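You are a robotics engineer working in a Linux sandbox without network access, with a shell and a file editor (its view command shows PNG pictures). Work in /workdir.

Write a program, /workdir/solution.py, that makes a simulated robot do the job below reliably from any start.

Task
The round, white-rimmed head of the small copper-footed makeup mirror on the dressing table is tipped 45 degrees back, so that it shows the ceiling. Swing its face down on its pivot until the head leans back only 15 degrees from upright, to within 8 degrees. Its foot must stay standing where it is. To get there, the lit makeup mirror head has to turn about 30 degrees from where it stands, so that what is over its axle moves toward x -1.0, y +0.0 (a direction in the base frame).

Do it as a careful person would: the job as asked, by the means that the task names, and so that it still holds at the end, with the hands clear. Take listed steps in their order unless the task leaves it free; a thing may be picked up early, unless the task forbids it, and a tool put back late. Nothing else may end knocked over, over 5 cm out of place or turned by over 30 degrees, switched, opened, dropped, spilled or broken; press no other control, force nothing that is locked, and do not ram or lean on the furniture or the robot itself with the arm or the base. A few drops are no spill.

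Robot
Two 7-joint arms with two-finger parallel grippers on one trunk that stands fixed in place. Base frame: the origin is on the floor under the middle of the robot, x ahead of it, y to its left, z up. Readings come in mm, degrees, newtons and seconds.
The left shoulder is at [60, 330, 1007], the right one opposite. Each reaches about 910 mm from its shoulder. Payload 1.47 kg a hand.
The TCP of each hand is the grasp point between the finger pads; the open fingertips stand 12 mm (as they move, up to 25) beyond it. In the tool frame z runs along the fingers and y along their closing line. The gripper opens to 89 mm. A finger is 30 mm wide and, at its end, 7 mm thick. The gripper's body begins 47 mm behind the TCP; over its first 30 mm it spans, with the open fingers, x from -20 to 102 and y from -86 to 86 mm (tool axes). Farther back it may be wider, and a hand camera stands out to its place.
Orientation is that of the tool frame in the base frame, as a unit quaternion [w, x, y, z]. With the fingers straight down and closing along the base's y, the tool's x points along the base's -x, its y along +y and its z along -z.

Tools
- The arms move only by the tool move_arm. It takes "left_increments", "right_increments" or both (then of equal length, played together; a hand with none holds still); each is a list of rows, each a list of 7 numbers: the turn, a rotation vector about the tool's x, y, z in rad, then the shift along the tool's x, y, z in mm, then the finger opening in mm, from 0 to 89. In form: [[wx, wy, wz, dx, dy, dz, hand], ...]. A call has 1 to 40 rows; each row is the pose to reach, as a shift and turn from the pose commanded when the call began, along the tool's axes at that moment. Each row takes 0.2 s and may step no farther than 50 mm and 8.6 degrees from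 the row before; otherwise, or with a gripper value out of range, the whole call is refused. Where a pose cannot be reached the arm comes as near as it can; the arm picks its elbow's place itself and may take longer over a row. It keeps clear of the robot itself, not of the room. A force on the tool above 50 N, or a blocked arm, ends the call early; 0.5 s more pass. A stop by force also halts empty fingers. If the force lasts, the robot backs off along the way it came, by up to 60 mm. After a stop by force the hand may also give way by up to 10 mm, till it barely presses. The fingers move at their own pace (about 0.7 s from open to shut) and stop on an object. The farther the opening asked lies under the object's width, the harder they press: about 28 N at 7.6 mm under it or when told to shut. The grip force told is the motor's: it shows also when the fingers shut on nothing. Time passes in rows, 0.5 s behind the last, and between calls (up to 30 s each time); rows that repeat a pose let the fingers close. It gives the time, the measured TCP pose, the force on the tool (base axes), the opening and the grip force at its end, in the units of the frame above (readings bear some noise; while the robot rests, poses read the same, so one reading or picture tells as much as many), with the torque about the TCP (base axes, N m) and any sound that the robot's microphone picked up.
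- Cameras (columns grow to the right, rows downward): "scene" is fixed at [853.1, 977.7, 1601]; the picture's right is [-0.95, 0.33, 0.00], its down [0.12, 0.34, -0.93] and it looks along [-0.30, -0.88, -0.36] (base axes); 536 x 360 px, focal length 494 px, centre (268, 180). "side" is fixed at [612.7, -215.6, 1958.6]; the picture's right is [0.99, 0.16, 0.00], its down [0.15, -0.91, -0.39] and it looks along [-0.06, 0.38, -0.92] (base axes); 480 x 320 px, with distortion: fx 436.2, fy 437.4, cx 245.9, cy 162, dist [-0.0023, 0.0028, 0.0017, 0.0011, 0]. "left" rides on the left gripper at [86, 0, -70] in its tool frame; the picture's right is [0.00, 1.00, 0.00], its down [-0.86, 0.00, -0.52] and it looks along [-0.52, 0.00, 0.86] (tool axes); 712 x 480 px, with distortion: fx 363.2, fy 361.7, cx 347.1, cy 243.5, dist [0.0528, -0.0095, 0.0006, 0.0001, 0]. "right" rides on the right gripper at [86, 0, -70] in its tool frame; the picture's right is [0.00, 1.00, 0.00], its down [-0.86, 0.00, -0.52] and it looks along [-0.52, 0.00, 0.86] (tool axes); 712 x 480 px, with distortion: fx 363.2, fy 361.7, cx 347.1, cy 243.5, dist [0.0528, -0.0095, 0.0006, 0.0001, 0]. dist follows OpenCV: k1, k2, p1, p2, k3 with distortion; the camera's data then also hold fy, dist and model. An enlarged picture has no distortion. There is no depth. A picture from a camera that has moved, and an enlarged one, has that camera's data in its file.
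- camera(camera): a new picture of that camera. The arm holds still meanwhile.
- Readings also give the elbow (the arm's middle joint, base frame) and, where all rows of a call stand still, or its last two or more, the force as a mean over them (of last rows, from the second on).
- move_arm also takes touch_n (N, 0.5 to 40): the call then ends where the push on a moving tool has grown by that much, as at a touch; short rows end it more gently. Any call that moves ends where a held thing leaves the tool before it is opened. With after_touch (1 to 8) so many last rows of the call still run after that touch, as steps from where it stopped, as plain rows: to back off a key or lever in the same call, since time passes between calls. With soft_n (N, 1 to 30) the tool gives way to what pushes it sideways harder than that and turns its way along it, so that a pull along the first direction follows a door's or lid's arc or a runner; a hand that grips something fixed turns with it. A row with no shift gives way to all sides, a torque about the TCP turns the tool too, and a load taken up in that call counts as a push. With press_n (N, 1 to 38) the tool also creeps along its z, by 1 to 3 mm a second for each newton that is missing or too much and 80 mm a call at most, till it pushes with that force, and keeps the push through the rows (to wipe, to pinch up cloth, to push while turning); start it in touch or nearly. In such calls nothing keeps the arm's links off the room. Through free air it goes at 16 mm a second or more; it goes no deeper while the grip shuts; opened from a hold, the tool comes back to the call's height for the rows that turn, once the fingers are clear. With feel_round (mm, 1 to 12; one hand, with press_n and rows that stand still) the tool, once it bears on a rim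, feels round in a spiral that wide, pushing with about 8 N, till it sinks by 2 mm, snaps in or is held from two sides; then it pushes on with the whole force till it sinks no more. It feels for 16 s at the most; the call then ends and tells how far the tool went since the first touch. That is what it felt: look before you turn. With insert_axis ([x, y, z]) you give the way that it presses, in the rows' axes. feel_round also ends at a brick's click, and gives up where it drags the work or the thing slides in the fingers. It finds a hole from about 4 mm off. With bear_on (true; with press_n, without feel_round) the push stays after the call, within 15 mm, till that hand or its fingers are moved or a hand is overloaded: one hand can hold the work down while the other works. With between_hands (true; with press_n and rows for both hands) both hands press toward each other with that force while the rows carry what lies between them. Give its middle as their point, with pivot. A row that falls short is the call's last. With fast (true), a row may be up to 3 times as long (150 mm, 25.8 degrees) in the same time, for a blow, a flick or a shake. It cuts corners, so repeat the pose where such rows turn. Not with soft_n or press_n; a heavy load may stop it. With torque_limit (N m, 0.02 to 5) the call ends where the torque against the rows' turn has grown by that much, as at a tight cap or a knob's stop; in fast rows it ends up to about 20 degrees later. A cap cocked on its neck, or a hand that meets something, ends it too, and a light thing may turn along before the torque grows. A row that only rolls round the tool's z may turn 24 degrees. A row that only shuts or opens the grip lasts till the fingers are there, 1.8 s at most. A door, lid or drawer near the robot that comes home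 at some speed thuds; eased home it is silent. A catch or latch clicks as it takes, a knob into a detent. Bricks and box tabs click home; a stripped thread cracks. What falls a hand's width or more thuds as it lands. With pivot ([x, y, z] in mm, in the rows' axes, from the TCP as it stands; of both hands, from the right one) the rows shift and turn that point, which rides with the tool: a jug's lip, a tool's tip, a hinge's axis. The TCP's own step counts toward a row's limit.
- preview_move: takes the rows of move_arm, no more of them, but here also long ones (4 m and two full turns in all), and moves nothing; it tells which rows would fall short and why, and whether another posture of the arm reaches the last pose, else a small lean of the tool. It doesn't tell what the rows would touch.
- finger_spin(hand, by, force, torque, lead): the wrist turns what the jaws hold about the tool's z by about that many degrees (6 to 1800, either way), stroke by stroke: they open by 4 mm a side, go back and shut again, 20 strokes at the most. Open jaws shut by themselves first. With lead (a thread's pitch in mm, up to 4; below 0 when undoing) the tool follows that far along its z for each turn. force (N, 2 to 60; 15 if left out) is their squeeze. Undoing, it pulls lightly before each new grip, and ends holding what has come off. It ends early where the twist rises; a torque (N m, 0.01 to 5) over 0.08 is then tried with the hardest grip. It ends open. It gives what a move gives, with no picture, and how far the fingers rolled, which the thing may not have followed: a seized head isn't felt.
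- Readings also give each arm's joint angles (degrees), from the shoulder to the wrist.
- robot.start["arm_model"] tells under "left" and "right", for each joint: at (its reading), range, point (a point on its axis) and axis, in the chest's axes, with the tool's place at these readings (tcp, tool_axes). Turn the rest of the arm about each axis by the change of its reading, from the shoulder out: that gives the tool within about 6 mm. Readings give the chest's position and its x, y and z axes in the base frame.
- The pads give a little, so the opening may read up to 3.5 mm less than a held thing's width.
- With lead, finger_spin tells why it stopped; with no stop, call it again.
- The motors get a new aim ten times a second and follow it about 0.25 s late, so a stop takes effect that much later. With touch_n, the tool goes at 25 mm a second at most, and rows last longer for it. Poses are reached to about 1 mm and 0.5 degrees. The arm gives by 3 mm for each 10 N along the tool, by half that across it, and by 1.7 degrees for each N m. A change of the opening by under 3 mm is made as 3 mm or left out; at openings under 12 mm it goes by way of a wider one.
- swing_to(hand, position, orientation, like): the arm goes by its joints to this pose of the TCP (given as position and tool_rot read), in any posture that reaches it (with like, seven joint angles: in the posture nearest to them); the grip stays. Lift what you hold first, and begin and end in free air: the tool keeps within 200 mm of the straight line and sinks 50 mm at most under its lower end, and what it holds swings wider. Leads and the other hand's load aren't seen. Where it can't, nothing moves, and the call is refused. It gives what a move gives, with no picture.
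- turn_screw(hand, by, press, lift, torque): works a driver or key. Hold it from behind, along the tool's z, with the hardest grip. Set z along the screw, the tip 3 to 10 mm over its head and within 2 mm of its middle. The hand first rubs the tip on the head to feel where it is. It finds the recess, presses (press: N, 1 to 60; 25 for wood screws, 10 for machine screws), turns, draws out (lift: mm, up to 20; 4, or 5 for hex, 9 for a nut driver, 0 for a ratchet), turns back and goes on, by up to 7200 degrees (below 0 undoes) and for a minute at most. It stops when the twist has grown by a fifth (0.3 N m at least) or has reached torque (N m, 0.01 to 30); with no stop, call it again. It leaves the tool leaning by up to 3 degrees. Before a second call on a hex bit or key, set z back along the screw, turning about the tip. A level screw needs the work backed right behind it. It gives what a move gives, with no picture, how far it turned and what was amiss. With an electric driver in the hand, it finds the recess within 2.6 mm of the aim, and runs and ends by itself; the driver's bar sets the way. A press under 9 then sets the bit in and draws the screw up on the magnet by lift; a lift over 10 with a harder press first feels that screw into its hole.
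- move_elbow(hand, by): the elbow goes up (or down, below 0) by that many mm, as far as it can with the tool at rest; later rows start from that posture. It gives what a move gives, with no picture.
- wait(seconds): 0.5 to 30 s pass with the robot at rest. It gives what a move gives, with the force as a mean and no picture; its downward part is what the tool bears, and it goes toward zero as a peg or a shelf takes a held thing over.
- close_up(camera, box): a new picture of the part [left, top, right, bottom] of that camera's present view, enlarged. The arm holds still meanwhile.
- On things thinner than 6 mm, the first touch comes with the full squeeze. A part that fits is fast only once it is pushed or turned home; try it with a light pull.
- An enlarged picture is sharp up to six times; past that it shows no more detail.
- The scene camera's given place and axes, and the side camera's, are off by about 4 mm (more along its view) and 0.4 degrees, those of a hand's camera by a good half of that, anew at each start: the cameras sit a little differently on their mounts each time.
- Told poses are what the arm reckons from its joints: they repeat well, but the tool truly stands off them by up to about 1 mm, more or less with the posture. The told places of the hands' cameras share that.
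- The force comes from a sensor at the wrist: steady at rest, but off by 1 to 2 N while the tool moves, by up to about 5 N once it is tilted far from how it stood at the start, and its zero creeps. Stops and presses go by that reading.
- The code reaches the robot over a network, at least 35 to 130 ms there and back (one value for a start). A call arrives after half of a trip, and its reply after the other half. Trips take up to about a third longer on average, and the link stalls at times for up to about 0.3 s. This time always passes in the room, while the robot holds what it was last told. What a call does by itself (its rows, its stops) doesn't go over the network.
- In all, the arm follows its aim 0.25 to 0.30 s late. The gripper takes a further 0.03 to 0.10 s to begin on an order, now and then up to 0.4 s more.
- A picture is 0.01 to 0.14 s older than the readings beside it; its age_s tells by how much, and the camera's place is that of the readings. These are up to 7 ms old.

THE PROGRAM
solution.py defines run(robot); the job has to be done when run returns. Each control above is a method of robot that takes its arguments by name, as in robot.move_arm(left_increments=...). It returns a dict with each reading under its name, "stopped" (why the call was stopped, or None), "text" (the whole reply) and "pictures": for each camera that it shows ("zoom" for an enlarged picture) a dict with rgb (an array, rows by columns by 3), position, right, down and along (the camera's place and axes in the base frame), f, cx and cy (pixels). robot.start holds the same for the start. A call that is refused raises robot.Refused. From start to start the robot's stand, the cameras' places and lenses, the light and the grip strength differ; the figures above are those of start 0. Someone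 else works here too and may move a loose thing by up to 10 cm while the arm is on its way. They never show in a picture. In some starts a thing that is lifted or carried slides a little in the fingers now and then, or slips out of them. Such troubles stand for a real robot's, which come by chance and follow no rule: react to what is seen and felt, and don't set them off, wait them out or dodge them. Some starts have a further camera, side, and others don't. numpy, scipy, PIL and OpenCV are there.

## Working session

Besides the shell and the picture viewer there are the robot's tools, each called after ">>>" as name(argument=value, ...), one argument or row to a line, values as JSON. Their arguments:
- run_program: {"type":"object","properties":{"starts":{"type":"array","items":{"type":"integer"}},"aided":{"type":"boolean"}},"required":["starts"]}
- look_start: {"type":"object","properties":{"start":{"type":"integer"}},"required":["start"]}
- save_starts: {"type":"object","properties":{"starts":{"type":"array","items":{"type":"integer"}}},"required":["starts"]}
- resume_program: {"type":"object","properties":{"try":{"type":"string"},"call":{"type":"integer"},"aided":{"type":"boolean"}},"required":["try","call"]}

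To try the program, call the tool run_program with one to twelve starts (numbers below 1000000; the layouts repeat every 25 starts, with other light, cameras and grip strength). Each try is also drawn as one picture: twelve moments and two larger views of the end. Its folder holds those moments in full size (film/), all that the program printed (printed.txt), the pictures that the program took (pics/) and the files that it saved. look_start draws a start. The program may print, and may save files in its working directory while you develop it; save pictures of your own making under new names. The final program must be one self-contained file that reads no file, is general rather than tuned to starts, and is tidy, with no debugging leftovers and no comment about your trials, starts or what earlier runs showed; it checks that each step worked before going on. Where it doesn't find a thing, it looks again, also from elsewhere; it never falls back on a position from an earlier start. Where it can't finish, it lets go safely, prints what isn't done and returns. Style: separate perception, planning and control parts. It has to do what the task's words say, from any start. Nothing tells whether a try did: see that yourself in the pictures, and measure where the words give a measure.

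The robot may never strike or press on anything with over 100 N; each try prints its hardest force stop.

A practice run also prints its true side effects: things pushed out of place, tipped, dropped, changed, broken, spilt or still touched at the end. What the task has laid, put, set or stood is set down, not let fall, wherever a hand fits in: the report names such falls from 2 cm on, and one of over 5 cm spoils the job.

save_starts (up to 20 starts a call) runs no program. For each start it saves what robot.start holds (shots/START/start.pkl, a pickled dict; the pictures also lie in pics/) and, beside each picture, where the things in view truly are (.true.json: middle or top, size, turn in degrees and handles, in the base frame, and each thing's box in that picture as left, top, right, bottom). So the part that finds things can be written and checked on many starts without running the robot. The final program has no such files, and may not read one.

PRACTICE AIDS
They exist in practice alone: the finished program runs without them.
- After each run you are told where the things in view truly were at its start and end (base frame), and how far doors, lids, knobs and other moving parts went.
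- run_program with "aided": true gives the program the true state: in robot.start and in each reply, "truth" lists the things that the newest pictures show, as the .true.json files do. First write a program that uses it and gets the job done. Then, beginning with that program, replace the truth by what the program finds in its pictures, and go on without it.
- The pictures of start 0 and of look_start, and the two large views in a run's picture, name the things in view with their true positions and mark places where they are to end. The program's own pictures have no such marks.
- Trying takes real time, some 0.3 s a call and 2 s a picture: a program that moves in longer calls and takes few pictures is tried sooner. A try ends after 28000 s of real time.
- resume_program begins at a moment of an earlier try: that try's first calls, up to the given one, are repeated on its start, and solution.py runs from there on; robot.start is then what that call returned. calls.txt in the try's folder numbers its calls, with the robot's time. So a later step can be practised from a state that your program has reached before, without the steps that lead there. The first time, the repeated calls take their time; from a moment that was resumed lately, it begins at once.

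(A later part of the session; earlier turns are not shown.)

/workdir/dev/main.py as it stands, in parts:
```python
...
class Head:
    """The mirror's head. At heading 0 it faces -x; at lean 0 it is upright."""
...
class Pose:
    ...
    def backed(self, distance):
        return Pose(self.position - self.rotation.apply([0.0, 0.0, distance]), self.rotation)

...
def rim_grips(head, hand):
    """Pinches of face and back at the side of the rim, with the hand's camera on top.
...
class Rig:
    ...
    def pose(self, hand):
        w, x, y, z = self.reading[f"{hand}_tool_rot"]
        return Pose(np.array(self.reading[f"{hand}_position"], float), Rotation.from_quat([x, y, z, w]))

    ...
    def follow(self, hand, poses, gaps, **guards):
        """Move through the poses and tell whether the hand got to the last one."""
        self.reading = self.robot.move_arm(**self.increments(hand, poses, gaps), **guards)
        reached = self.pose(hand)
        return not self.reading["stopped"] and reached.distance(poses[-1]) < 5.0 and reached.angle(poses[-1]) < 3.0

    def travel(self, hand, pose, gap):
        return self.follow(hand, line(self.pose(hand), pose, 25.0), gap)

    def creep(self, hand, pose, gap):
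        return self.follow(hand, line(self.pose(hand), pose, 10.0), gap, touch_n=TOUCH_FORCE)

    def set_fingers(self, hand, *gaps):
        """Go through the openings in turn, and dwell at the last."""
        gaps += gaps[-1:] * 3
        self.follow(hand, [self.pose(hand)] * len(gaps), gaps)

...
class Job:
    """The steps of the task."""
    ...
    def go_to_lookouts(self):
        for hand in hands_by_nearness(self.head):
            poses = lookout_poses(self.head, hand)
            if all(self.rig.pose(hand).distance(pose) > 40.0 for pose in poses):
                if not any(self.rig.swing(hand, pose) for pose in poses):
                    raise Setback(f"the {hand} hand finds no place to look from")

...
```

>>> run_program(
  starts=[15,16,17,18,19,20,21,22,23,24,137,4242],
)

```text
start 15: the program ran to its end; ended at 43 s after 29 calls; force stops 0; side effects: none; picture: runs/009_start15/film.png
truly, at the start (base frame, mm): lit makeup mirror head middle [760.0, 10.0, 1114.0], turned to 45.0 degrees (shut -5.0, open 45.0)
truly, at the end (base frame, mm): lit makeup mirror head middle [755.0, 15.0, 1112.0], turned to 15.7 degrees (shut -5.0, open 45.0); ring dish middle [720.0, 190.0, 869.0], turned -90.0 degrees; hot roller middle [770.0, -250.0, 893.0], turned -90.0 degrees; gold ring middle [740.0, 270.0, 863.0], turned -90.0 degrees; white swatch tile middle [760.0, -180.0, 864.0], turned -94.0 degrees; hot roller middle [790.0, -310.0, 893.0], turned -90.0 degrees; lit makeup mirror dimmer middle [730.0, 14.0, 896.0], turned to 0.0 degrees (shut 0.0, open 180.0)
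truly, parts that move: lit makeup mirror head turns from -5 (shut) to 45 (open) degrees: 45 at the start, 15.7 to 45 on the way, 15.7 at the end; lit makeup mirror dimmer turns from 0 (shut) to 180 (open) degrees: 0 at the start, 0 to 0 on the way, 0 at the end; ultrasonic bath lid turns from 0 (shut) to 105 (open) degrees: -0 at the start, -0 to -0 on the way, -0 at the end; blusher compact lid turns from 0 (shut) to 125 (open) degrees: -0 at the start, -0 to -0 on the way, -0 at the end
measured [ 758.    11.7 1107.1] 0.1 44.8 {'right': 1.0, 'left': 0.98, 'scene': 1.0, 'side': 0.95}
measured [ 759.3   17.3 1105.1] 2.2 15.6 {'right': 0.97, 'left': 0.97, 'scene': 0.94, 'side': 0.96}
Done: the head was last seen leaning back 15.6 degrees (asked: 15), with its stand 6 mm from where it stood.
maxF 2.9 Mz [-0.21, -0.11, -0.13, -0.04] foot [0.0, 1.6, 4.5, 3.5] gap (16.1, 23.4) cpu 16.4

start 16: the program ran to its end; ended at 46 s after 29 calls; force stops 0; side effects: none; picture: runs/009_start16/film.png
truly, at the start (base frame, mm): lit makeup mirror head middle [760.0, 60.0, 1114.0], turned to 45.0 degrees (shut -5.0, open 45.0)
truly, at the end (base frame, mm): lit makeup mirror head middle [755.0, 61.0, 1112.0], turned to 15.6 degrees (shut -5.0, open 45.0); hot roller middle [770.0, -200.0, 893.0], turned -90.0 degrees; ring dish middle [720.0, 240.0, 869.0], turned -90.0 degrees; gold ring middle [740.0, 320.0, 863.0], turned -90.0 degrees; white swatch tile middle [760.0, -130.0, 864.0], turned -94.0 degrees; hot roller middle [790.0, -260.0, 893.0], turned -90.0 degrees; lit makeup mirror dimmer middle [730.0, 61.0, 896.0], turned to 0.0 degrees (shut 0.0, open 180.0)
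truly, parts that move: lit makeup mirror head turns from -5 (shut) to 45 (open) degrees: 45 at the start, 15.6 to 45 on the way, 15.6 at the end; lit makeup mirror dimmer turns from 0 (shut) to 180 (open) degrees: 0 at the start, 0 to 0 on the way, 0 at the end; ultrasonic bath lid turns from 0 (shut) to 105 (open) degrees: -0 at the start, -0 to -0 on the way, -0 at the end; blusher compact lid turns from 0 (shut) to 125 (open) degrees: -0 at the start, -0 to -0 on the way, -0 at the end
measured [ 759.7   59.1 1105.2] 0.2 44.9 {'right': 0.99, 'left': 0.98, 'scene': 1.0, 'side': 1.0}
measured [ 760.3   60.7 1104.4] 0.8 15.7 {'right': 0.99, 'left': 0.97, 'scene': 0.94, 'side': 0.96}
Done: the head was last seen leaning back 15.7 degrees (asked: 15), with its stand 2 mm from where it stood.
maxF 1.4 Mz [-0.19, -0.12, -0.08, -0.17] foot [1.6, 1.6, 1.6, 1.6] gap (16.0, 17.7) cpu 14.1

start 17: the program ran to its end; ended at 42 s after 29 calls; force stops 0; side effects: none; picture: runs/009_start17/film.png
truly, at the start (base frame, mm): lit makeup mirror head middle [760.0, 10.0, 1114.0], turned to 45.0 degrees (shut -5.0, open 45.0)
truly, at the end (base frame, mm): lit makeup mirror head middle [756.0, 11.0, 1112.0], turned to 15.3 degrees (shut -5.0, open 45.0); ring dish middle [720.0, 190.0, 869.0], turned -90.0 degrees; hot roller middle [770.0, -250.0, 893.0], turned -90.0 degrees; gold ring middle [740.0, 270.0, 863.0], turned -90.0 degrees; white swatch tile middle [760.0, -180.0, 864.0], turned -94.0 degrees; hot roller middle [790.0, -310.0, 893.0], turned -90.0 degrees; lit makeup mirror dimmer middle [730.0, 11.0, 896.0], turned to 0.0 degrees (shut 0.0, open 180.0)
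truly, parts that move: lit makeup mirror head turns from -5 (shut) to 45 (open) degrees: 45 at the start, 15.3 to 45 on the way, 15.3 at the end; lit makeup mirror dimmer turns from 0 (shut) to 180 (open) degrees: 0 at the start, 0 to 0 on the way, 0 at the end; ultrasonic bath start key slides from 0 (shut) to 3 (open) mm: -0 at the start, -0 to -0 on the way, -0 at the end; ultrasonic bath lid turns from 0 (shut) to 105 (open) degrees: -0 at the start, -0 to -0 on the way, -0 at the end; blusher compact lid turns from 0 (shut) to 125 (open) degrees: -0 at the start, -0 to -0 on the way, -0 at the end
measured [ 762.5    9.6 1105.5] -0.2 45.0 {'right': 0.99, 'left': 0.99, 'scene': 1.0, 'side': 0.99}
measured [ 763.1    9.4 1104.8] -0.5 15.3 {'right': 1.0, 'left': 0.99, 'side': 0.99}
Done: the head was last seen leaning back 15.3 degrees (asked: 15), with its stand 1 mm from where it stood.
maxF 4.9 Mz [-0.05, -0.01, -0.07, -0.04] foot [0.0, 0.0, 0.0, 0.0] gap (16.0, 17.6) cpu 13.4

start 18: the program ran to its end; ended at 44 s after 29 calls; force stops 0; side effects: none; picture: runs/009_start18/film.png
truly, at the start (base frame, mm): lit makeup mirror head middle [760.0, 60.0, 1114.0], turned to 45.0 degrees (shut -5.0, open 45.0)
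truly, at the end (base frame, mm): lit makeup mirror head middle [756.0, 62.0, 1112.0], turned to 15.8 degrees (shut -5.0, open 45.0); ring dish middle [720.0, 240.0, 869.0], turned -90.0 degrees; hot roller middle [770.0, -200.0, 893.0], turned -90.0 degrees; gold ring middle [740.0, 320.0, 863.0], turned -90.0 degrees; white swatch tile middle [760.0, -130.0, 864.0], turned -94.0 degrees; hot roller middle [790.0, -260.0, 893.0], turned -90.0 degrees; lit makeup mirror dimmer middle [730.0, 62.0, 896.0], turned to 0.0 degrees (shut 0.0, open 180.0)
truly, parts that move: lit makeup mirror head turns from -5 (shut) to 45 (open) degrees: 45 at the start, 15.8 to 45 on the way, 15.8 at the end; lit makeup mirror dimmer turns from 0 (shut) to 180 (open) degrees: 0 at the start, 0 to 0 on the way, 0 at the end; ultrasonic bath start key slides from 0 (shut) to 3 (open) mm: -0 at the start, -0 to -0 on the way, -0 at the end; ultrasonic bath lid turns from 0 (shut) to 105 (open) degrees: -0 at the start, -0 to -0 on the way, -0 at the end; blusher compact lid turns from 0 (shut) to 125 (open) degrees: -0 at the start, -0 to -0 on the way, -0 at the end
measured [ 759.    59.6 1106.9] -0.2 44.9 {'right': 1.0, 'left': 0.98, 'scene': 1.0, 'side': 0.99}
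measured [ 760.3   61.7 1106.1] 0.7 15.8 {'right': 0.99, 'left': 0.99, 'side': 0.98}
Done: the head was last seen leaning back 15.8 degrees (asked: 15), with its stand 3 mm from where it stood.
maxF 2.0 Mz [-0.14, -0.13, -0.11, -0.14] foot [0.0, 0.0, 0.0, 2.2] gap (15.9, 17.1) cpu 13.5

start 19: the program ran to its end; ended at 40 s after 29 calls; force stops 0; side effects: none; picture: runs/009_start19/film.png
truly, at the start (base frame, mm): lit makeup mirror head middle [760.0, 10.0, 1114.0], turned to 45.0 degrees (shut -5.0, open 45.0)
truly, at the end (base frame, mm): lit makeup mirror head middle [756.0, 11.0, 1112.0], turned to 15.1 degrees (shut -5.0, open 45.0); ring dish middle [720.0, 190.0, 869.0], turned -90.0 degrees; hot roller middle [770.0, -250.0, 893.0], turned -90.0 degrees; gold ring middle [740.0, 270.0, 863.0], turned -90.0 degrees; white swatch tile middle [760.0, -180.0, 864.0], turned -94.0 degrees; hot roller middle [790.0, -310.0, 893.0], turned -90.0 degrees; lit makeup mirror dimmer middle [730.0, 11.0, 896.0], turned to 0.0 degrees (shut 0.0, open 180.0)
truly, parts that move: lit makeup mirror head turns from -5 (shut) to 45 (open) degrees: 45 at the start, 15.1 to 45 on the way, 15.1 at the end; lit makeup mirror dimmer turns from 0 (shut) to 180 (open) degrees: 0 at the start, 0 to 0 on the way, 0 at the end; ultrasonic bath start key slides from 0 (shut) to 3 (open) mm: -0 at the start, -0 to -0 on the way, -0 at the end; ultrasonic bath lid turns from 0 (shut) to 105 (open) degrees: -0 at the start, -0 to -0 on the way, -0 at the end; blusher compact lid turns from 0 (shut) to 125 (open) degrees: -0 at the start, -0 to -0 on the way, -0 at the end
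measured [ 760.7    7.4 1102.7] -0.0 44.9 {'right': 1.0, 'left': 0.99, 'scene': 0.98, 'side': 0.93}
measured [ 762.8    8.2 1101.3] -0.2 15.2 {'right': 0.98, 'left': 0.99, 'side': 0.98}
Done: the head was last seen leaning back 15.2 degrees (asked: 15), with its stand 3 mm from where it stood.
maxF 4.9 Mz [-0.09, -0.09, -0.09, -0.08] foot [0.0, 0.0, 0.0, 0.0] gap (16.0, 23.3) cpu 14.8

start 20: the program ran to its end; ended at 41 s after 29 calls; force stops 0; side effects: none; picture: runs/009_start20/film.png
truly, at the start (base frame, mm): lit makeup mirror head middle [760.0, 60.0, 1114.0], turned to 45.0 degrees (shut -5.0, open 45.0)
truly, at the end (base frame, mm): lit makeup mirror head middle [756.0, 61.0, 1112.0], turned to 14.9 degrees (shut -5.0, open 45.0); ring dish middle [720.0, 240.0, 869.0], turned -90.0 degrees; hot roller middle [770.0, -200.0, 893.0], turned -90.0 degrees; gold ring middle [740.0, 320.0, 863.0], turned -90.0 degrees; white swatch tile middle [760.0, -130.0, 864.0], turned -94.0 degrees; hot roller middle [790.0, -260.0, 893.0], turned -90.0 degrees; lit makeup mirror dimmer middle [730.0, 61.0, 896.0], turned to 0.0 degrees (shut 0.0, open 180.0)
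truly, parts that move: lit makeup mirror head turns from -5 (shut) to 45 (open) degrees: 45 at the start, 14.9 to 45 on the way, 14.9 at the end; lit makeup mirror dimmer turns from 0 (shut) to 180 (open) degrees: 0 at the start, 0 to 0 on the way, 0 at the end; ultrasonic bath lid turns from 0 (shut) to 105 (open) degrees: -0 at the start, -0 to -0 on the way, -0 at the end; blusher compact lid turns from 0 (shut) to 125 (open) degrees: -0 at the start, -0 to -0 on the way, -0 at the end
measured [ 764.3   61.3 1103.7] -0.0 44.9 {'right': 0.99, 'left': 0.98, 'scene': 0.99, 'side': 0.83}
measured [ 766.3   62.3 1103.2] -0.4 14.8 {'right': 1.0, 'left': 0.96, 'side': 0.88}
Done: the head was last seen leaning back 14.8 degrees (asked: 15), with its stand 2 mm from where it stood.
maxF 5.9 Mz [-0.01, -0.04, -0.05, -0.09] foot [0.0, 0.0, 1.6, 2.3] gap (16.0, 27.8) cpu 14.9

start 21: the program ran to its end; ended at 45 s after 29 calls; force stops 0; side effects: none; picture: runs/009_start21/film.png
truly, at the start (base frame, mm): lit makeup mirror head middle [760.0, 60.0, 1114.0], turned to 45.0 degrees (shut -5.0, open 45.0)
truly, at the end (base frame, mm): lit makeup mirror head middle [756.0, 66.0, 1112.0], turned to 15.7 degrees (shut -5.0, open 45.0); ring dish middle [720.0, 240.0, 869.0], turned -90.0 degrees; hot roller middle [770.0, -200.0, 893.0], turned -90.0 degrees; gold ring middle [740.0, 320.0, 863.0], turned -90.0 degrees; white swatch tile middle [760.0, -130.0, 864.0], turned -94.0 degrees; hot roller middle [790.0, -260.0, 893.0], turned -90.0 degrees; lit makeup mirror dimmer middle [730.0, 65.0, 896.0], turned to 0.0 degrees (shut 0.0, open 180.0)
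truly, parts that move: lit makeup mirror head turns from -5 (shut) to 45 (open) degrees: 45 at the start, 15.7 to 45 on the way, 15.7 at the end; lit makeup mirror dimmer turns from 0 (shut) to 180 (open) degrees: 0 at the start, 0 to 0 on the way, 0 at the end; ultrasonic bath start key slides from 0 (shut) to 3 (open) mm: -0 at the start, -0 to -0 on the way, -0 at the end; ultrasonic bath lid turns from 0 (shut) to 105 (open) degrees: -0 at the start, -0 to -0 on the way, -0 at the end; blusher compact lid turns from 0 (shut) to 125 (open) degrees: -0 at the start, -0 to -0 on the way, -0 at the end
measured [ 759.1   59.8 1106.6] 0.3 44.9 {'right': 1.0, 'left': 0.98, 'scene': 0.99, 'side': 0.92}
measured [ 760.4   65.7 1105.9] 1.4 15.8 {'right': 0.99, 'left': 0.97, 'scene': 0.92, 'side': 0.98}
Done: the head was last seen leaning back 15.8 degrees (asked: 15), with its stand 6 mm from where it stood.
maxF 8.0 Mz [-0.19, -0.14, -0.15, -0.17] foot [4.5, 3.5, 3.5, 3.5] gap (15.9, 17.4) cpu 17.5

start 22: the program ran to its end; ended at 45 s after 29 calls; force stops 0; side effects: none; picture: runs/009_start22/film.png
truly, at the start (base frame, mm): lit makeup mirror head middle [760.0, 60.0, 1114.0], turned to 45.0 degrees (shut -5.0, open 45.0)
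truly, at the end (base frame, mm): lit makeup mirror head middle [755.0, 61.0, 1112.0], turned to 15.4 degrees (shut -5.0, open 45.0); ring dish middle [720.0, 240.0, 869.0], turned -90.0 degrees; hot roller middle [770.0, -200.0, 893.0], turned -90.0 degrees; gold ring middle [740.0, 320.0, 863.0], turned -90.0 degrees; white swatch tile middle [760.0, -130.0, 864.0], turned -94.0 degrees; hot roller middle [790.0, -260.0, 893.0], turned -90.0 degrees; lit makeup mirror dimmer middle [730.0, 61.0, 896.0], turned to 0.0 degrees (shut 0.0, open 180.0)
truly, parts that move: lit makeup mirror head turns from -5 (shut) to 45 (open) degrees: 45 at the start, 15.4 to 45 on the way, 15.4 at the end; lit makeup mirror dimmer turns from 0 (shut) to 180 (open) degrees: 0 at the start, 0 to 0 on the way, 0 at the end; ultrasonic bath start key slides from 0 (shut) to 3 (open) mm: -0 at the start, -0 to -0 on the way, -0 at the end; ultrasonic bath lid turns from 0 (shut) to 105 (open) degrees: -0 at the start, -0 to -0 on the way, -0 at the end; blusher compact lid turns from 0 (shut) to 125 (open) degrees: -0 at the start, -0 to -0 on the way, -0 at the end
measured [ 760.9   63.9 1103.4] 0.2 45.0 {'right': 0.99, 'left': 0.98, 'scene': 0.99, 'side': 0.95}
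measured [ 761.9   65.3 1102.8] 0.6 15.5 {'right': 1.0, 'left': 0.99, 'side': 0.98}
Done: the head was last seen leaning back 15.5 degrees (asked: 15), with its stand 2 mm from where it stood.
maxF 1.5 Mz [-0.19, -0.1, -0.16, -0.15] foot [0.0, 0.0, 0.0, 1.6] gap (16.0, 17.1) cpu 13.8

start 23: the program ran to its end; ended at 43 s after 29 calls; force stops 0; side effects: none; picture: runs/009_start23/film.png
truly, at the start (base frame, mm): lit makeup mirror head middle [760.0, 60.0, 1114.0], turned to 45.0 degrees (shut -5.0, open 45.0)
truly, at the end (base frame, mm): lit makeup mirror head middle [756.0, 62.0, 1112.0], turned to 15.0 degrees (shut -5.0, open 45.0); ring dish middle [720.0, 240.0, 869.0], turned -90.0 degrees; hot roller middle [770.0, -200.0, 893.0], turned -90.0 degrees; gold ring middle [740.0, 320.0, 863.0], turned -90.0 degrees; white swatch tile middle [760.0, -130.0, 864.0], turned -94.0 degrees; hot roller middle [790.0, -260.0, 893.0], turned -90.0 degrees; lit makeup mirror dimmer middle [730.0, 62.0, 896.0], turned to 0.0 degrees (shut 0.0, open 180.0)
truly, parts that move: lit makeup mirror head turns from -5 (shut) to 45 (open) degrees: 45 at the start, 15 to 45 on the way, 15 at the end; lit makeup mirror dimmer turns from 0 (shut) to 180 (open) degrees: 0 at the start, 0 to 0 on the way, 0 at the end; ultrasonic bath start key slides from 0 (shut) to 3 (open) mm: -0 at the start, -0 to -0 on the way, -0 at the end; ultrasonic bath lid turns from 0 (shut) to 105 (open) degrees: -0 at the start, -0 to -0 on the way, -0 at the end; blusher compact lid turns from 0 (shut) to 125 (open) degrees: -0 at the start, -0 to -0 on the way, -0 at the end
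measured [ 761.1   60.8 1104.8] -0.1 44.8 {'right': 1.0, 'left': 0.97, 'scene': 1.0, 'side': 0.82}
measured [ 761.5   63.8 1104. ] 0.6 15.1 {'right': 1.0, 'left': 0.98, 'side': 0.94}
Done: the head was last seen leaning back 15.1 degrees (asked: 15), with its stand 3 mm from where it stood.
maxF 2.1 Mz [-0.19, -0.2, -0.18, -0.14] foot [0.0, 1.6, 2.3, 2.3] gap (15.9, 17.2) cpu 13.4

start 24: the program ran to its end; ended at 42 s after 29 calls; force stops 0; side effects: none; picture: runs/009_start24/film.png
truly, at the start (base frame, mm): lit makeup mirror head middle [760.0, 60.0, 1114.0], turned to 45.0 degrees (shut -5.0, open 45.0)
truly, at the end (base frame, mm): lit makeup mirror head middle [755.0, 62.0, 1112.0], turned to 15.6 degrees (shut -5.0, open 45.0); hot roller middle [770.0, -200.0, 893.0], turned -90.0 degrees; ring dish middle [720.0, 240.0, 869.0], turned -90.0 degrees; gold ring middle [740.0, 320.0, 863.0], turned -90.0 degrees; white swatch tile middle [760.0, -130.0, 864.0], turned -94.0 degrees; hot roller middle [790.0, -260.0, 893.0], turned -90.0 degrees; lit makeup mirror dimmer middle [730.0, 62.0, 896.0], turned to 0.0 degrees (shut 0.0, open 180.0)
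truly, parts that move: lit makeup mirror head turns from -5 (shut) to 45 (open) degrees: 45 at the start, 15.6 to 45 on the way, 15.6 at the end; lit makeup mirror dimmer turns from 0 (shut) to 180 (open) degrees: 0 at the start, 0 to 0 on the way, 0 at the end; ultrasonic bath start key slides from 0 (shut) to 3 (open) mm: -0 at the start, -0 to -0 on the way, -0 at the end; ultrasonic bath lid turns from 0 (shut) to 105 (open) degrees: -0 at the start, -0 to -0 on the way, -0 at the end; blusher compact lid turns from 0 (shut) to 125 (open) degrees: -0 at the start, -0 to -0 on the way, -0 at the end
measured [ 759.7   60.5 1105.4] 0.4 44.9 {'right': 0.99, 'left': 0.98, 'scene': 0.76, 'side': 1.0}
measured [ 760.3   62.8 1105. ] 1.3 15.6 {'right': 0.99, 'left': 0.97, 'scene': 0.73, 'side': 0.97}
Done: the head was last seen leaning back 15.6 degrees (asked: 15), with its stand 2 mm from where it stood.
maxF 1.7 Mz [-0.19, -0.19, -0.17, -0.15] foot [0.0, 1.6, 1.6, 1.6] gap (16.0, 27.5) cpu 13.2

start 137: the program ran to its end; ended at 42 s after 29 calls; force stops 0; side effects: none; picture: runs/009_start137/film.png
truly, at the start (base frame, mm): lit makeup mirror head middle [760.0, 110.0, 1114.0], turned to 45.0 degrees (shut -5.0, open 45.0)
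truly, at the end (base frame, mm): lit makeup mirror head middle [756.0, 110.0, 1112.0], turned to 15.1 degrees (shut -5.0, open 45.0); ring dish middle [720.0, 290.0, 869.0], turned -90.0 degrees; hot roller middle [770.0, -150.0, 893.0], turned -90.0 degrees; gold ring middle [740.0, 370.0, 863.0], turned -90.0 degrees; white swatch tile middle [760.0, -80.0, 864.0], turned -94.0 degrees; hot roller middle [790.0, -210.0, 893.0], turned -90.0 degrees; lit makeup mirror dimmer middle [730.0, 110.0, 896.0], turned to 0.0 degrees (shut 0.0, open 180.0)
truly, parts that move: lit makeup mirror head turns from -5 (shut) to 45 (open) degrees: 45 at the start, 15.1 to 45 on the way, 15.1 at the end; lit makeup mirror dimmer turns from 0 (shut) to 180 (open) degrees: 0 at the start, 0 to 0 on the way, 0 at the end; ultrasonic bath lid turns from 0 (shut) to 105 (open) degrees: -0 at the start, -0 to -0 on the way, -0 at the end; blusher compact lid turns from 0 (shut) to 125 (open) degrees: -0 at the start, -0 to -0 on the way, -0 at the end
measured [ 761.7  109.3 1103.8] 0.1 44.8 {'right': 1.0, 'left': 0.98, 'scene': 1.0, 'side': 0.99}
measured [ 762.9  109.2 1103.3] -0.1 15.0 {'right': 1.0, 'left': 1.0, 'scene': 0.93}
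Done: the head was last seen leaning back 15.0 degrees (asked: 15), with its stand 1 mm from where it stood.
maxF 2.8 Mz [-0.07, -0.09, -0.02, -0.1] foot [0.0, 0.0, 0.0, 0.0] gap (16.0, 17.3) cpu 15.4

start 4242: the program ran to its end; ended at 43 s after 29 calls; force stops 0; side effects: none; picture: runs/009_start4242/film.png
truly, at the start (base frame, mm): lit makeup mirror head middle [760.0, 10.0, 1114.0], turned to 45.0 degrees (shut -5.0, open 45.0)
truly, at the end (base frame, mm): lit makeup mirror head middle [756.0, 11.0, 1112.0], turned to 14.9 degrees (shut -5.0, open 45.0); ring dish middle [720.0, 190.0, 869.0], turned -90.0 degrees; hot roller middle [770.0, -250.0, 893.0], turned -90.0 degrees; gold ring middle [740.0, 270.0, 863.0], turned -90.0 degrees; white swatch tile middle [760.0, -180.0, 864.0], turned -94.0 degrees; hot roller middle [790.0, -310.0, 893.0], turned -90.0 degrees; lit makeup mirror dimmer middle [730.0, 11.0, 896.0], turned to 0.0 degrees (shut 0.0, open 180.0)
truly, parts that move: lit makeup mirror head turns from -5 (shut) to 45 (open) degrees: 45 at the start, 14.9 to 45 on the way, 14.9 at the end; lit makeup mirror dimmer turns from 0 (shut) to 180 (open) degrees: 0 at the start, 0 to 0 on the way, 0 at the end; ultrasonic bath start key slides from 0 (shut) to 3 (open) mm: -0 at the start, -0 to -0 on the way, -0 at the end; ultrasonic bath lid turns from 0 (shut) to 105 (open) degrees: -0 at the start, -0 to -0 on the way, -0 at the end; blusher compact lid turns from 0 (shut) to 125 (open) degrees: -0 at the start, -0 to -0 on the way, -0 at the end
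measured [ 761.2   10.5 1104.3] 0.1 44.8 {'right': 1.0, 'left': 0.98, 'scene': 0.98, 'side': 1.0}
measured [ 761.8   10.7 1103. ] -0.2 14.9 {'right': 0.99, 'left': 0.98, 'side': 0.92}
Done: the head was last seen leaning back 14.9 degrees (asked: 15), with its stand 1 mm from where it stood.
maxF 4.3 Mz [-0.05, -0.07, -0.07, -0.08] foot [0.0, 0.0, 0.0, 0.0] gap (15.9, 17.4) cpu 15.1
```

```bash
cd /workdir; for s in 15 21 19 137; do echo == $s; sed -E "s/elbow.*//; s/\{[^}]*\}//" runs/009_start$s/log.txt; done; cat runs/009_start21/calls.txt | tr '\n' ';'
```

```text
== 15
left 14.2 True None 6  F [ 0.5 -0.1 -0.8] M [ 0.6 -6.6  0.8] gap 60.0 0.1 err 2.3 0.5 
left 17.0 True None 6  F [0.2 0.4 0.2] M [ 6.2 -1.4 -1.8] gap 60.0 0.0 err 2.0 0.4 
left 20.4 True None 5  F [-0.3  0.2  0.2] M [ 4.6  4.2 -1. ] gap 60.0 0.1 err 1.0 0.3 
left 23.9 True None 5  F [-0.4 -1.1  1.7] M [8.2 2.1 5.8] gap 16.1 22.5 err 2.1 0.5 
left 24.9 True None 2  F [-1.7 -0.7  1.4] M [  3.1  -1.4 -21.8] gap 16.1 22.5 err 0.3 0.5 
left 27.9 True None 4  F [-2.1 -2.   0.6] M [ 27.2 -39.4 -12.5] gap 16.1 22.6 err 1.3 0.4 
left 30.6 True None 6  F [ 0.5 -0.2 -0.9] M [ 27.3 -50.9 -14.3] gap 16.1 23.5 err 2.2 0.1 
left 33.3 True None 6  F [-0.  -0.3 -0.7] M [ 21.2 -42.4  -5.5] gap 16.1 23.4 err 1.1 0.3 
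left 37.2 True None 5  F [-0.1 -0.1  0.5] M [-1.4  1.7 -0.3] gap 59.5 0.0 err 0.5 0.9 
left 39.8 True None 5  F [-0.1 -0.2  0.5] M [-1.2  1.7 -1.3] gap 59.5 0.2 err 1.1 0.0 
left 42.6 True None 11  F [-0.1  0.1  0.3] M [ 3.   1.4 -1.3] gap 88.8 0.0 err 0.7 0.2 
== 21
left 14.9 True None 6  F [0.8 0.4 0. ] M [  1.1 -10.3   2.6] gap 59.9 0.1 err 0.5 0.2 
left 17.8 True None 6  F [0.5 0.8 0.2] M [ 5.1 -5.7  3.2] gap 59.9 0.0 err 1.7 0.2 
left 21.6 True None 6  F [0.6 0.6 0.2] M [ 8.  -9.9  2.8] gap 59.9 0.1 err 1.2 0.2 
left 25.6 True None 5  F [-1.7 -1.7  0.4] M [ 32.7 -43.1   6.5] gap 15.9 17.1 err 1.6 0.6 
left 26.6 True None 2  F [-5.5 -4.3 -1.6] M [ 35.2 -54.1 -15.8] gap 15.9 17.7 err 1.3 0.5 
left 28.8 True None 4  F [-5.1 -3.3 -1.7] M [ 26.5 -54.5 -11.3] gap 15.9 17.6 err 0.3 0.1 
left 31.4 True None 6  F [-5.7 -2.2 -2.1] M [ 20.3 -62.8 -12.3] gap 15.9 17.5 err 0.4 0.2 
left 34.1 True None 6  F [-5.6 -1.5 -2.1] M [ 14.4 -64.5 -14.6] gap 15.9 17.4 err 0.6 0.2 
left 39.1 True None 5  F [ 0.9  0.2 -0.4] M [ -1.7 -10.7   1.9] gap 59.7 0.1 err 1.8 0.9 
left 41.7 True None 6  F [ 0.7  0.1 -0.2] M [-2.7 -7.8  2.6] gap 59.7 0.0 err 2.3 0.1 
left 44.5 True None 11  F [ 0.3 -0.  -0.4] M [-3.  -1.4  1.3] gap 88.8 0.0 err 2.8 0.4 
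== 19
left 13.4 True None 6  F [ 1.6  0.7 -0.2] M [  6.5 -22.5   0.2] gap 60.1 0.1 err 0.4 0.2 
left 16.2 True None 6  F [1.3 1.6 0.5] M [ 19.4 -17.8   0. ] gap 60.1 0.1 err 2.1 0.3 
left 20.2 True None 6  F [1.2 1.1 0.2] M [ 13.  -18.4  -0.3] gap 60.1 0.0 err 2.7 0.2 
left 23.2 True None 5  F [ 1.3  5.1 -1.8] M [ 18.3 -24.1   1.7] gap 16.0 22.2 err 2.8 0.4 
left 24.1 True None 2  F [ 3.6  2.7 -1. ] M [ -3.2 -28.7  -9. ] gap 16.0 22.6 err 0.2 0.5 
left 26.1 True None 4  F [4.2 2.  0.4] M [ 5.8 -7.1 -9. ] gap 16.0 23.1 err 0.5 0.2 
left 28.6 True None 6  F [4.9 0.5 0.6] M [ -8.9 -12.7  -9.1] gap 16.0 22.6 err 0.3 0.2 
left 31.1 True None 6  F [ 5.3 -1.4  1.4] M [ 19.8 -23.2  -8. ] gap 16.0 23.3 err 0.7 0.1 
left 34.2 True None 5  F [1.2 0.4 0.2] M [  5.  -17.4  -0.9] gap 59.6 0.0 err 1.2 0.2 
left 36.8 True None 6  F [1.4 0.4 0.2] M [  4.  -21.7  -0.1] gap 59.6 0.0 err 0.7 0.2 
left 39.6 True None 11  F [ 1.5 -0.1 -0.5] M [ -3.2 -23.3  -1. ] gap 88.8 0.0 err 0.9 0.6 
== 137
left 15.1 True None 6  F [-0.7 -0.2  0.1] M [-4.3  5.  -0.9] gap 60.0 0.1 err 1.6 0.4 
left 17.7 True None 6  F [-0.4  0.1 -0.4] M [ 1.3  3.5 -2.8] gap 60.0 0.1 err 1.0 0.3 
left 21.3 True None 6  F [-0.5 -0.3 -0.4] M [-4.1  4.3 -0.9] gap 60.0 0.0 err 0.8 0.2 
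left 24.5 True None 5  F [ 0.   2.6 -1.7] M [-21.2 -15.5  -9.5] gap 16.0 17.1 err 0.9 0.1 
left 25.6 True None 2  F [ 2.1 -0.1  0.2] M [-2.1 -0.5 -7.6] gap 16.0 16.7 err 0.1 0.3 
left 27.6 True None 4  F [ 2.2  0.4 -0.1] M [ 1.8 10.8 -9.8] gap 16.0 17.7 err 0.2 0.1 
left 30.4 True None 6  F [ 2.1 -0.8  0. ] M [-8.2 13.7 -2.8] gap 16.0 17.3 err 0.5 0.2 
left 33.0 True None 6  F [ 0.8 -0.6 -0.4] M [ -3.1  12.  -10.9] gap 16.0 17.3 err 0.4 0.2 
left 36.1 True None 5  F [-0.6  0.1 -0.3] M [ 0.1  5.1 -2. ] gap 59.7 0.0 err 0.3 0.1 
left 38.8 True None 6  F [-0.6  0.2 -0.3] M [ 2.   5.6 -1.6] gap 59.7 0.0 err 1.4 0.1 
left 41.6 True None 11  F [-0.6 -0.1 -0.2] M [-3.   6.4  0.6] gap 88.7 0.2 err 0.9 0.6 
1 4.7 s swing_to;2 7.9 s swing_to;3 8.0 s camera;4 8.1 s camera;5 8.2 s camera;6 8.3 s camera;7 12.9 s preview_move;8 14.9 s move_arm;9 15.0 s camera;10 17.8 s move_arm;11 17.8 s camera;12 21.6 s move_arm;13 21.6 s camera;14 25.6 s move_arm;15 26.6 s move_arm;16 26.7 s camera;17 28.8 s move_arm;18 28.9 s camera;19 31.4 s move_arm;20 31.5 s camera;21 34.1 s move_arm;22 34.2 s camera;23 39.1 s move_arm;24 41.7 s move_arm;25 44.5 s move_arm;26 44.6 s camera;27 44.7 s camera;28 44.8 s camera;29 44.9 s camera;
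```

```bash
cd /workdir/dev; cat > exp2_tail.py <<'EOF'


def run(robot):
    np.set_printoptions(precision=2, suppress=True, linewidth=200)
    piv = np.array([t for t in robot.start["truth"] if "mirror head" in t["name"]][0]["pivot"], float)
    head = Head(np.zeros(3), 0., 45.); head = replace(head, centre=piv - head.pivot)
    ERR = {110: 0.0, 10: 4.0, 60: -4.0}[int(piv[1])]
    job = Job(robot); rig = job.rig; job.head = head; job.go_to_lookouts()
    true = next(rim_grips(head, "left"))
    grip = next(rim_grips(replace(head, centre=head.centre + ERR * head.normal), "left"))
    F0 = np.zeros(3)
    def log(name, target):
        r = rig.reading; p = rig.pose("left"); R = true.rotation.inv()
        print(name, "F", R.apply(r["left_force"] - F0), "gap", r["left_finger_gap"], r["left_gripper_force"], "off target", R.apply(p.position - target.position),
              "off true", R.apply(p.position - true.position), "ang", np.degrees((R * p.rotation).as_rotvec()))
    def truth():
        c = robot.camera(camera="right"); print("   ", [(t["centre"], t.get("now")) for t in c["truth"] if t["name"] in ("lit makeup mirror head", "lit makeup mirror dimmer")])
    e = grip.backed(50)
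    rig.travel("left", e, 60); log("entry", e)
    rig.reading = robot.wait(seconds=0.5); log("wait", e)
    rig.creep("left", grip, 60); log("creep", grip)
    rig.reading = robot.wait(seconds=0.5); log("wait", grip)
    rig.follow("left", [grip] * 4, 32); log("corr", grip)
    F0 = np.array(rig.reading["left_force"])
    y = grip.rotation.apply([0, 1, 0])
    for gap in (29, 26, 23, 20, 17):
        rig.set_fingers("left", gap); log(f"gap{gap}", grip)
        push = (rig.reading["left_force"] - F0) @ y
        if abs(push) > 0.6:
            grip = Pose(rig.pose("left").position + np.sign(push) * 1.5 * y, rig.pose("left").rotation)
            rig.follow("left", [grip] * 3, gap); log("  shift", grip)
    rig.set_fingers("left", 10); log("shut", grip); truth()
EOF
cat main.py exp2_tail.py > ../solution.py
```

```text
(no output)
```

>>> run_program(
  starts=[0,15,21],
  aided=true,
)

```text
start 0: the program ran to its end; ended at 26 s after 14 calls; force stops 0; side effects: makeup mirror head is still touched; picture: runs/010_start0/film.png
truly, at the start (base frame, mm): lit makeup mirror head middle [760.0, 110.0, 1114.0], turned to 45.0 degrees (shut -5.0, open 45.0)
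truly, at the end (base frame, mm): lit makeup mirror head middle [760.0, 110.0, 1114.0], turned to 45.0 degrees (shut -5.0, open 45.0); lit makeup mirror dimmer middle [730.0, 110.0, 896.0], turned to 0.0 degrees (shut 0.0, open 180.0); lit makeup mirror middle [750.0, 110.0, 980.0], turned -90.0 degrees; ring dish middle [720.0, 290.0, 869.0], turned -90.0 degrees; ultrasonic bath start key middle [899.0, 330.0, 892.0], slid to -0.0 (shut 0.0, open 3.0); gold ring middle [740.0, 370.0, 863.0], turned -90.0 degrees; gold hoop middle [810.0, 360.0, 863.0], turned -90.0 degrees; lit makeup mirror cord middle [923.0, 91.0, 889.0]; blusher compact lid middle [860.0, 20.0, 874.0], turned to -0.0 degrees (shut 0.0, open 125.0); blusher compact middle [860.0, 20.0, 865.0], turned -90.0 degrees; lit makeup mirror plug middle [960.0, 80.0, 881.0], turned 90.0 degrees; ultrasonic bath lid middle [988.0, 390.0, 990.0], turned to -0.0 degrees (shut 0.0, open 105.0); silver bangle middle [770.0, 450.0, 864.0], turned -90.0 degrees; ultrasonic bath middle [975.0, 390.0, 922.0], turned -90.0 degrees; white swatch tile middle [760.0, -80.0, 864.0], turned -94.0 degrees; liquid soap bottle cap middle [870.0, 525.0, 978.0], turned -90.0 degrees
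truly, parts that move: lit makeup mirror head turns from -5 (shut) to 45 (open) degrees: 45 at the start, 45 to 45 on the way, 45 at the end; lit makeup mirror dimmer turns from 0 (shut) to 180 (open) degrees: 0 at the start, 0 to 0 on the way, 0 at the end; ultrasonic bath start key slides from 0 (shut) to 3 (open) mm: -0 at the start, -0 to -0 on the way, -0 at the end; ultrasonic bath lid turns from 0 (shut) to 105 (open) degrees: -0 at the start, -0 to -0 on the way, -0 at the end; blusher compact lid turns from 0 (shut) to 125 (open) degrees: -0 at the start, -0 to -0 on the way, -0 at the end
entry F [ 0.24  0.78 -1.48] gap 60.0 0.1 off target [ 1.16  1.02 -1.78] off true [  1.16   1.02 -51.78] ang [-0.    0.12  0.15]
wait F [ 0.15  0.64 -1.71] gap 60.0 0.0 off target [ 1.18  1.02 -1.88] off true [  1.18   1.02 -51.88] ang [-0.    0.12  0.15]
creep F [ 0.01  0.92 -1.74] gap 60.0 0.0 off target [-1.04 -1.67  1.43] off true [-1.04 -1.67  1.43] ang [-0.    0.12  0.15]
wait F [ 0.17  0.64 -1.8 ] gap 60.0 0.0 off target [-0.79 -1.59  1.28] off true [-0.79 -1.59  1.28] ang [-0.    0.12  0.15]
corr F [-0.08  0.71 -1.65] gap 31.9 0.0 off target [ 0.72  0.6  -0.04] off true [ 0.72  0.6  -0.04] ang [ 0.16 -0.02 -0.28]
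gap29 F [ 0.17 -0.21  0.24] gap 28.8 0.1 off target [ 0.72  0.6  -0.04] off true [ 0.72  0.6  -0.04] ang [ 0.16 -0.02 -0.28]
gap26 F [0.07 0.07 0.01] gap 25.9 0.1 off target [ 0.72  0.6  -0.04] off true [ 0.72  0.6  -0.04] ang [ 0.16 -0.02 -0.28]
gap23 F [ 0.14 -0.    0.03] gap 22.8 0.1 off target [ 0.72  0.6  -0.04] off true [ 0.72  0.6  -0.04] ang [ 0.16 -0.02 -0.28]
gap20 F [ 0.23  0.21 -0.05] gap 19.9 0.0 off target [-0.01  0.03  0.01] off true [-0.01  0.03  0.01] ang [ 0.16 -0.02 -0.28]
gap17 F [ 0.14 -0.    0.03] gap 16.8 0.1 off target [0.06 0.1  0.02] off true [0.06 0.1  0.02] ang [ 0.16 -0.02 -0.28]
shut F [-1.44 -1.06  0.31] gap 16.1 16.6 off target [ 0.06 -0.18  0.02] off true [ 0.06 -0.18  0.02] ang [ 0.22 -0.05 -0.09]
    [([760.0, 110.0, 1114.0], 45.0), ([730.0, 110.0, 896.0], -0.0)]

start 15: the program ran to its end; ended at 26 s after 16 calls; force stops 0; side effects: makeup mirror head is still touched; picture: runs/010_start15/film.png
truly, at the start (base frame, mm): lit makeup mirror head middle [760.0, 10.0, 1114.0], turned to 45.0 degrees (shut -5.0, open 45.0)
truly, at the end (base frame, mm): lit makeup mirror head middle [760.0, 10.0, 1114.0], turned to 44.8 degrees (shut -5.0, open 45.0); lit makeup mirror dimmer middle [730.0, 10.0, 896.0], turned to 0.0 degrees (shut 0.0, open 180.0); lit makeup mirror middle [750.0, 10.0, 980.0], turned -90.0 degrees; ring dish middle [720.0, 190.0, 869.0], turned -90.0 degrees; ultrasonic bath start key middle [900.0, 230.0, 892.0], slid to -0.0 (shut 0.0, open 3.0); gold ring middle [740.0, 270.0, 863.0], turned -90.0 degrees; gold hoop middle [810.0, 260.0, 863.0], turned -90.0 degrees; lit makeup mirror cord middle [923.0, -9.0, 889.0]; blusher compact lid middle [860.0, -80.0, 874.0], turned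 to -0.0 degrees (shut 0.0, open 125.0); blusher compact middle [860.0, -80.0, 865.0], turned -90.0 degrees; lit makeup mirror plug middle [960.0, -20.0, 881.0], turned 90.0 degrees; ultrasonic bath lid middle [988.0, 290.0, 990.0], turned to -0.0 degrees (shut 0.0, open 105.0); silver bangle middle [770.0, 350.0, 864.0], turned -90.0 degrees; ultrasonic bath middle [975.0, 290.0, 922.0], turned -90.0 degrees; white swatch tile middle [760.0, -180.0, 864.0], turned -94.0 degrees; liquid soap bottle cap middle [870.0, 425.0, 978.0], turned -90.0 degrees
truly, parts that move: lit makeup mirror head turns from -5 (shut) to 45 (open) degrees: 45 at the start, 44.8 to 45 on the way, 44.8 at the end; lit makeup mirror dimmer turns from 0 (shut) to 180 (open) degrees: 0 at the start, 0 to 0 on the way, 0 at the end; ultrasonic bath start key slides from 0 (shut) to 3 (open) mm: -0 at the start, -0 to -0 on the way, -0 at the end; ultrasonic bath lid turns from 0 (shut) to 105 (open) degrees: -0 at the start, -0 to -0 on the way, -0 at the end; blusher compact lid turns from 0 (shut) to 125 (open) degrees: -0 at the start, -0 to -0 on the way, -0 at the end
entry F [-0.18 -0.    0.17] gap 60.0 0.1 off target [ 1.09 -0.43 -0.06] off true [  1.09   3.57 -50.06] ang [0.11 0.17 0.11]
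wait F [ 0.1  -0.14  0.23] gap 60.0 0.0 off target [1.18 0.13 0.17] off true [  1.18   4.13 -49.83] ang [0.09 0.17 0.26]
creep F [ 0.1  -0.    0.23] gap 60.0 0.1 off target [-0.17  0.42  0.08] off true [-0.17  4.42  0.08] ang [ 0.18  0.05 -0.2 ]
wait F [-0.04 -0.    0.2 ] gap 60.0 0.1 off target [-0.19  0.42  0.18] off true [-0.19  4.42  0.18] ang [ 0.18  0.05 -0.2 ]
corr F [0.01 0.14 0.62] gap 31.9 0.0 off target [0.06 0.35 0.02] off true [0.06 4.35 0.02] ang [-0.28 -0.3   0.3 ]
gap29 F [ 0.2  -0.14 -0.26] gap 28.8 0.1 off target [0.06 0.35 0.02] off true [0.06 4.35 0.02] ang [-0.26 -0.23  0.38]
gap26 F [-0.03 -0.21 -0.21] gap 25.9 0.0 off target [0.06 0.35 0.02] off true [0.06 4.35 0.02] ang [-0.26 -0.23  0.38]
gap23 F [ 0.09 -0.78 -0.08] gap 23.3 0.8 off target [0.06 0.2  0.02] off true [0.06 4.2  0.02] ang [-0.26 -0.23  0.38]
  shift F [ 0.04  0.14 -0.2 ] gap 22.8 0.0 off target [ 0.16 -0.06 -0.07] off true [ 0.22  2.65 -0.04] ang [-0.28 -0.3   0.3 ]
gap20 F [ 0.29 -0.21 -0.35] gap 19.9 0.4 off target [ 0.16 -0.2  -0.07] off true [ 0.22  2.51 -0.04] ang [-0.22 -0.15  0.3 ]
gap17 F [-0.92 -2.4  -1.12] gap 17.5 1.1 off target [-0.37 -1.05 -0.28] off true [-0.32  1.66 -0.26] ang [-0.17 -0.26  0.2 ]
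  shift F [ 0.01  0.14 -0.71] gap 17.3 0.1 off target [0.9  1.57 0.19] off true [ 0.58  1.73 -0.07] ang [-0.28 -0.3   0.3 ]
shut F [-0.07  0.07 -0.01] gap 16.1 21.9 off target [ 0.68  1.29 -0.16] off true [ 0.37  1.45 -0.42] ang [-0.22 -0.15  0.3 ]
    [([760.0, 10.0, 1114.0], 44.8), ([730.0, 10.0, 896.0], 0.0)]

start 21: the program ran to its end; ended at 29 s after 17 calls; force stops 0; side effects: makeup mirror head is still touched; picture: runs/010_start21/film.png
truly, at the start (base frame, mm): lit makeup mirror head middle [760.0, 60.0, 1114.0], turned to 45.0 degrees (shut -5.0, open 45.0)
truly, at the end (base frame, mm): lit makeup mirror head middle [760.0, 60.0, 1114.0], turned to 44.9 degrees (shut -5.0, open 45.0); lit makeup mirror dimmer middle [730.0, 60.0, 896.0], turned to 0.0 degrees (shut 0.0, open 180.0); lit makeup mirror middle [750.0, 60.0, 980.0], turned -90.0 degrees; ring dish middle [720.0, 240.0, 869.0], turned -90.0 degrees; ultrasonic bath start key middle [899.0, 280.0, 892.0], slid to -0.0 (shut 0.0, open 3.0); gold ring middle [740.0, 320.0, 863.0], turned -90.0 degrees; gold hoop middle [810.0, 310.0, 863.0], turned -90.0 degrees; lit makeup mirror cord middle [923.0, 41.0, 889.0]; blusher compact lid middle [860.0, -30.0, 874.0], turned to -0.0 degrees (shut 0.0, open 125.0); blusher compact middle [860.0, -30.0, 865.0], turned -90.0 degrees; lit makeup mirror plug middle [960.0, 30.0, 881.0], turned 90.0 degrees; ultrasonic bath lid middle [988.0, 340.0, 990.0], turned to -0.0 degrees (shut 0.0, open 105.0); silver bangle middle [770.0, 400.0, 864.0], turned -90.0 degrees; ultrasonic bath middle [975.0, 340.0, 922.0], turned -90.0 degrees; white swatch tile middle [760.0, -130.0, 864.0], turned -94.0 degrees; liquid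 soap bottle cap middle [870.0, 475.0, 978.0], turned -90.0 degrees
truly, parts that move: lit makeup mirror head turns from -5 (shut) to 45 (open) degrees: 45 at the start, 44.8 to 45 on the way, 44.9 at the end; lit makeup mirror dimmer turns from 0 (shut) to 180 (open) degrees: 0 at the start, 0 to 0 on the way, 0 at the end; ultrasonic bath start key slides from 0 (shut) to 3 (open) mm: -0 at the start, -0 to -0 on the way, -0 at the end; ultrasonic bath lid turns from 0 (shut) to 105 (open) degrees: -0 at the start, -0 to -0 on the way, -0 at the end; blusher compact lid turns from 0 (shut) to 125 (open) degrees: -0 at the start, -0 to -0 on the way, -0 at the end
entry F [ 0.68  0.21 -0.16] gap 59.9 0.1 off target [ 0.3  -0.21 -0.43] off true [  0.3   -4.21 -50.43] ang [-0.03 -0.13  0.25]
wait F [0.33 0.92 0.17] gap 59.9 0.0 off target [ 0.34  0.21 -0.62] off true [  0.34  -3.79 -50.62] ang [ 0.11 -0.02  0.23]
creep F [ 0.54  0.28 -0.5 ] gap 59.9 0.1 off target [-0.05  0.64  0.2 ] off true [-0.05 -3.36  0.2 ] ang [ 0.08  0.02 -0.25]
wait F [ 0.39  0.64 -0.12] gap 59.9 0.1 off target [-0.04  0.43 -0.2 ] off true [-0.04 -3.57 -0.2 ] ang [ 0.16 -0.02 -0.28]
corr F [ 0.64  0.57 -0.27] gap 32.1 0.2 off target [-0.55  0.21  0.51] off true [-0.55 -3.79  0.51] ang [-0.36  0.35  0.21]
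gap29 F [ 0.18 -0.   -0.17] gap 28.9 0.1 off target [ 0.4  -0.35  0.81] off true [ 0.4  -4.35  0.81] ang [-0.36  0.35  0.21]
gap26 F [-0.33 -0.07 -0.17] gap 25.9 0.0 off target [ 0.4  -0.35  0.81] off true [ 0.4  -4.35  0.81] ang [-0.36  0.35  0.21]
gap23 F [0.99 1.7  0.11] gap 23.2 0.9 off target [0.12 0.07 0.75] off true [ 0.12 -3.93  0.75] ang [-0.32  0.43  0.14]
  shift F [-0.32 -0.    0.14] gap 22.7 0.0 off target [-0.48 -0.86 -0.1 ] off true [-0.37 -3.29  0.65] ang [-0.36  0.35  0.21]
gap20 F [ 0.27  1.34 -0.25] gap 20.5 1.2 off target [-0.35 -0.3  -0.07] off true [-0.23 -2.73  0.68] ang [-0.36  0.35  0.21]
  shift F [-0.2   0.14  0.26] gap 20.0 0.0 off target [ 0.02 -0.23 -0.1 ] off true [-0.21 -1.45  0.58] ang [-0.36  0.35  0.21]
gap17 F [ 0.23  0.64 -0.05] gap 17.3 0.9 off target [ 0.07 -0.02  0.01] off true [-0.16 -1.24  0.69] ang [-0.36  0.35  0.21]
  shift F [-0.06 -0.07  0.6 ] gap 16.7 0.1 off target [-0.01 -0.16 -0.31] off true [-0.16  0.1   0.39] ang [-0.36  0.35  0.21]
shut F [-0.17  0.07  0.47] gap 15.9 17.3 off target [-0.06 -0.51 -0.42] off true [-0.21 -0.25  0.27] ang [-0.23  0.22  0.15]
    [([760.0, 60.0, 1114.0], 44.9), ([730.0, 60.0, 896.0], 0.0)]
```

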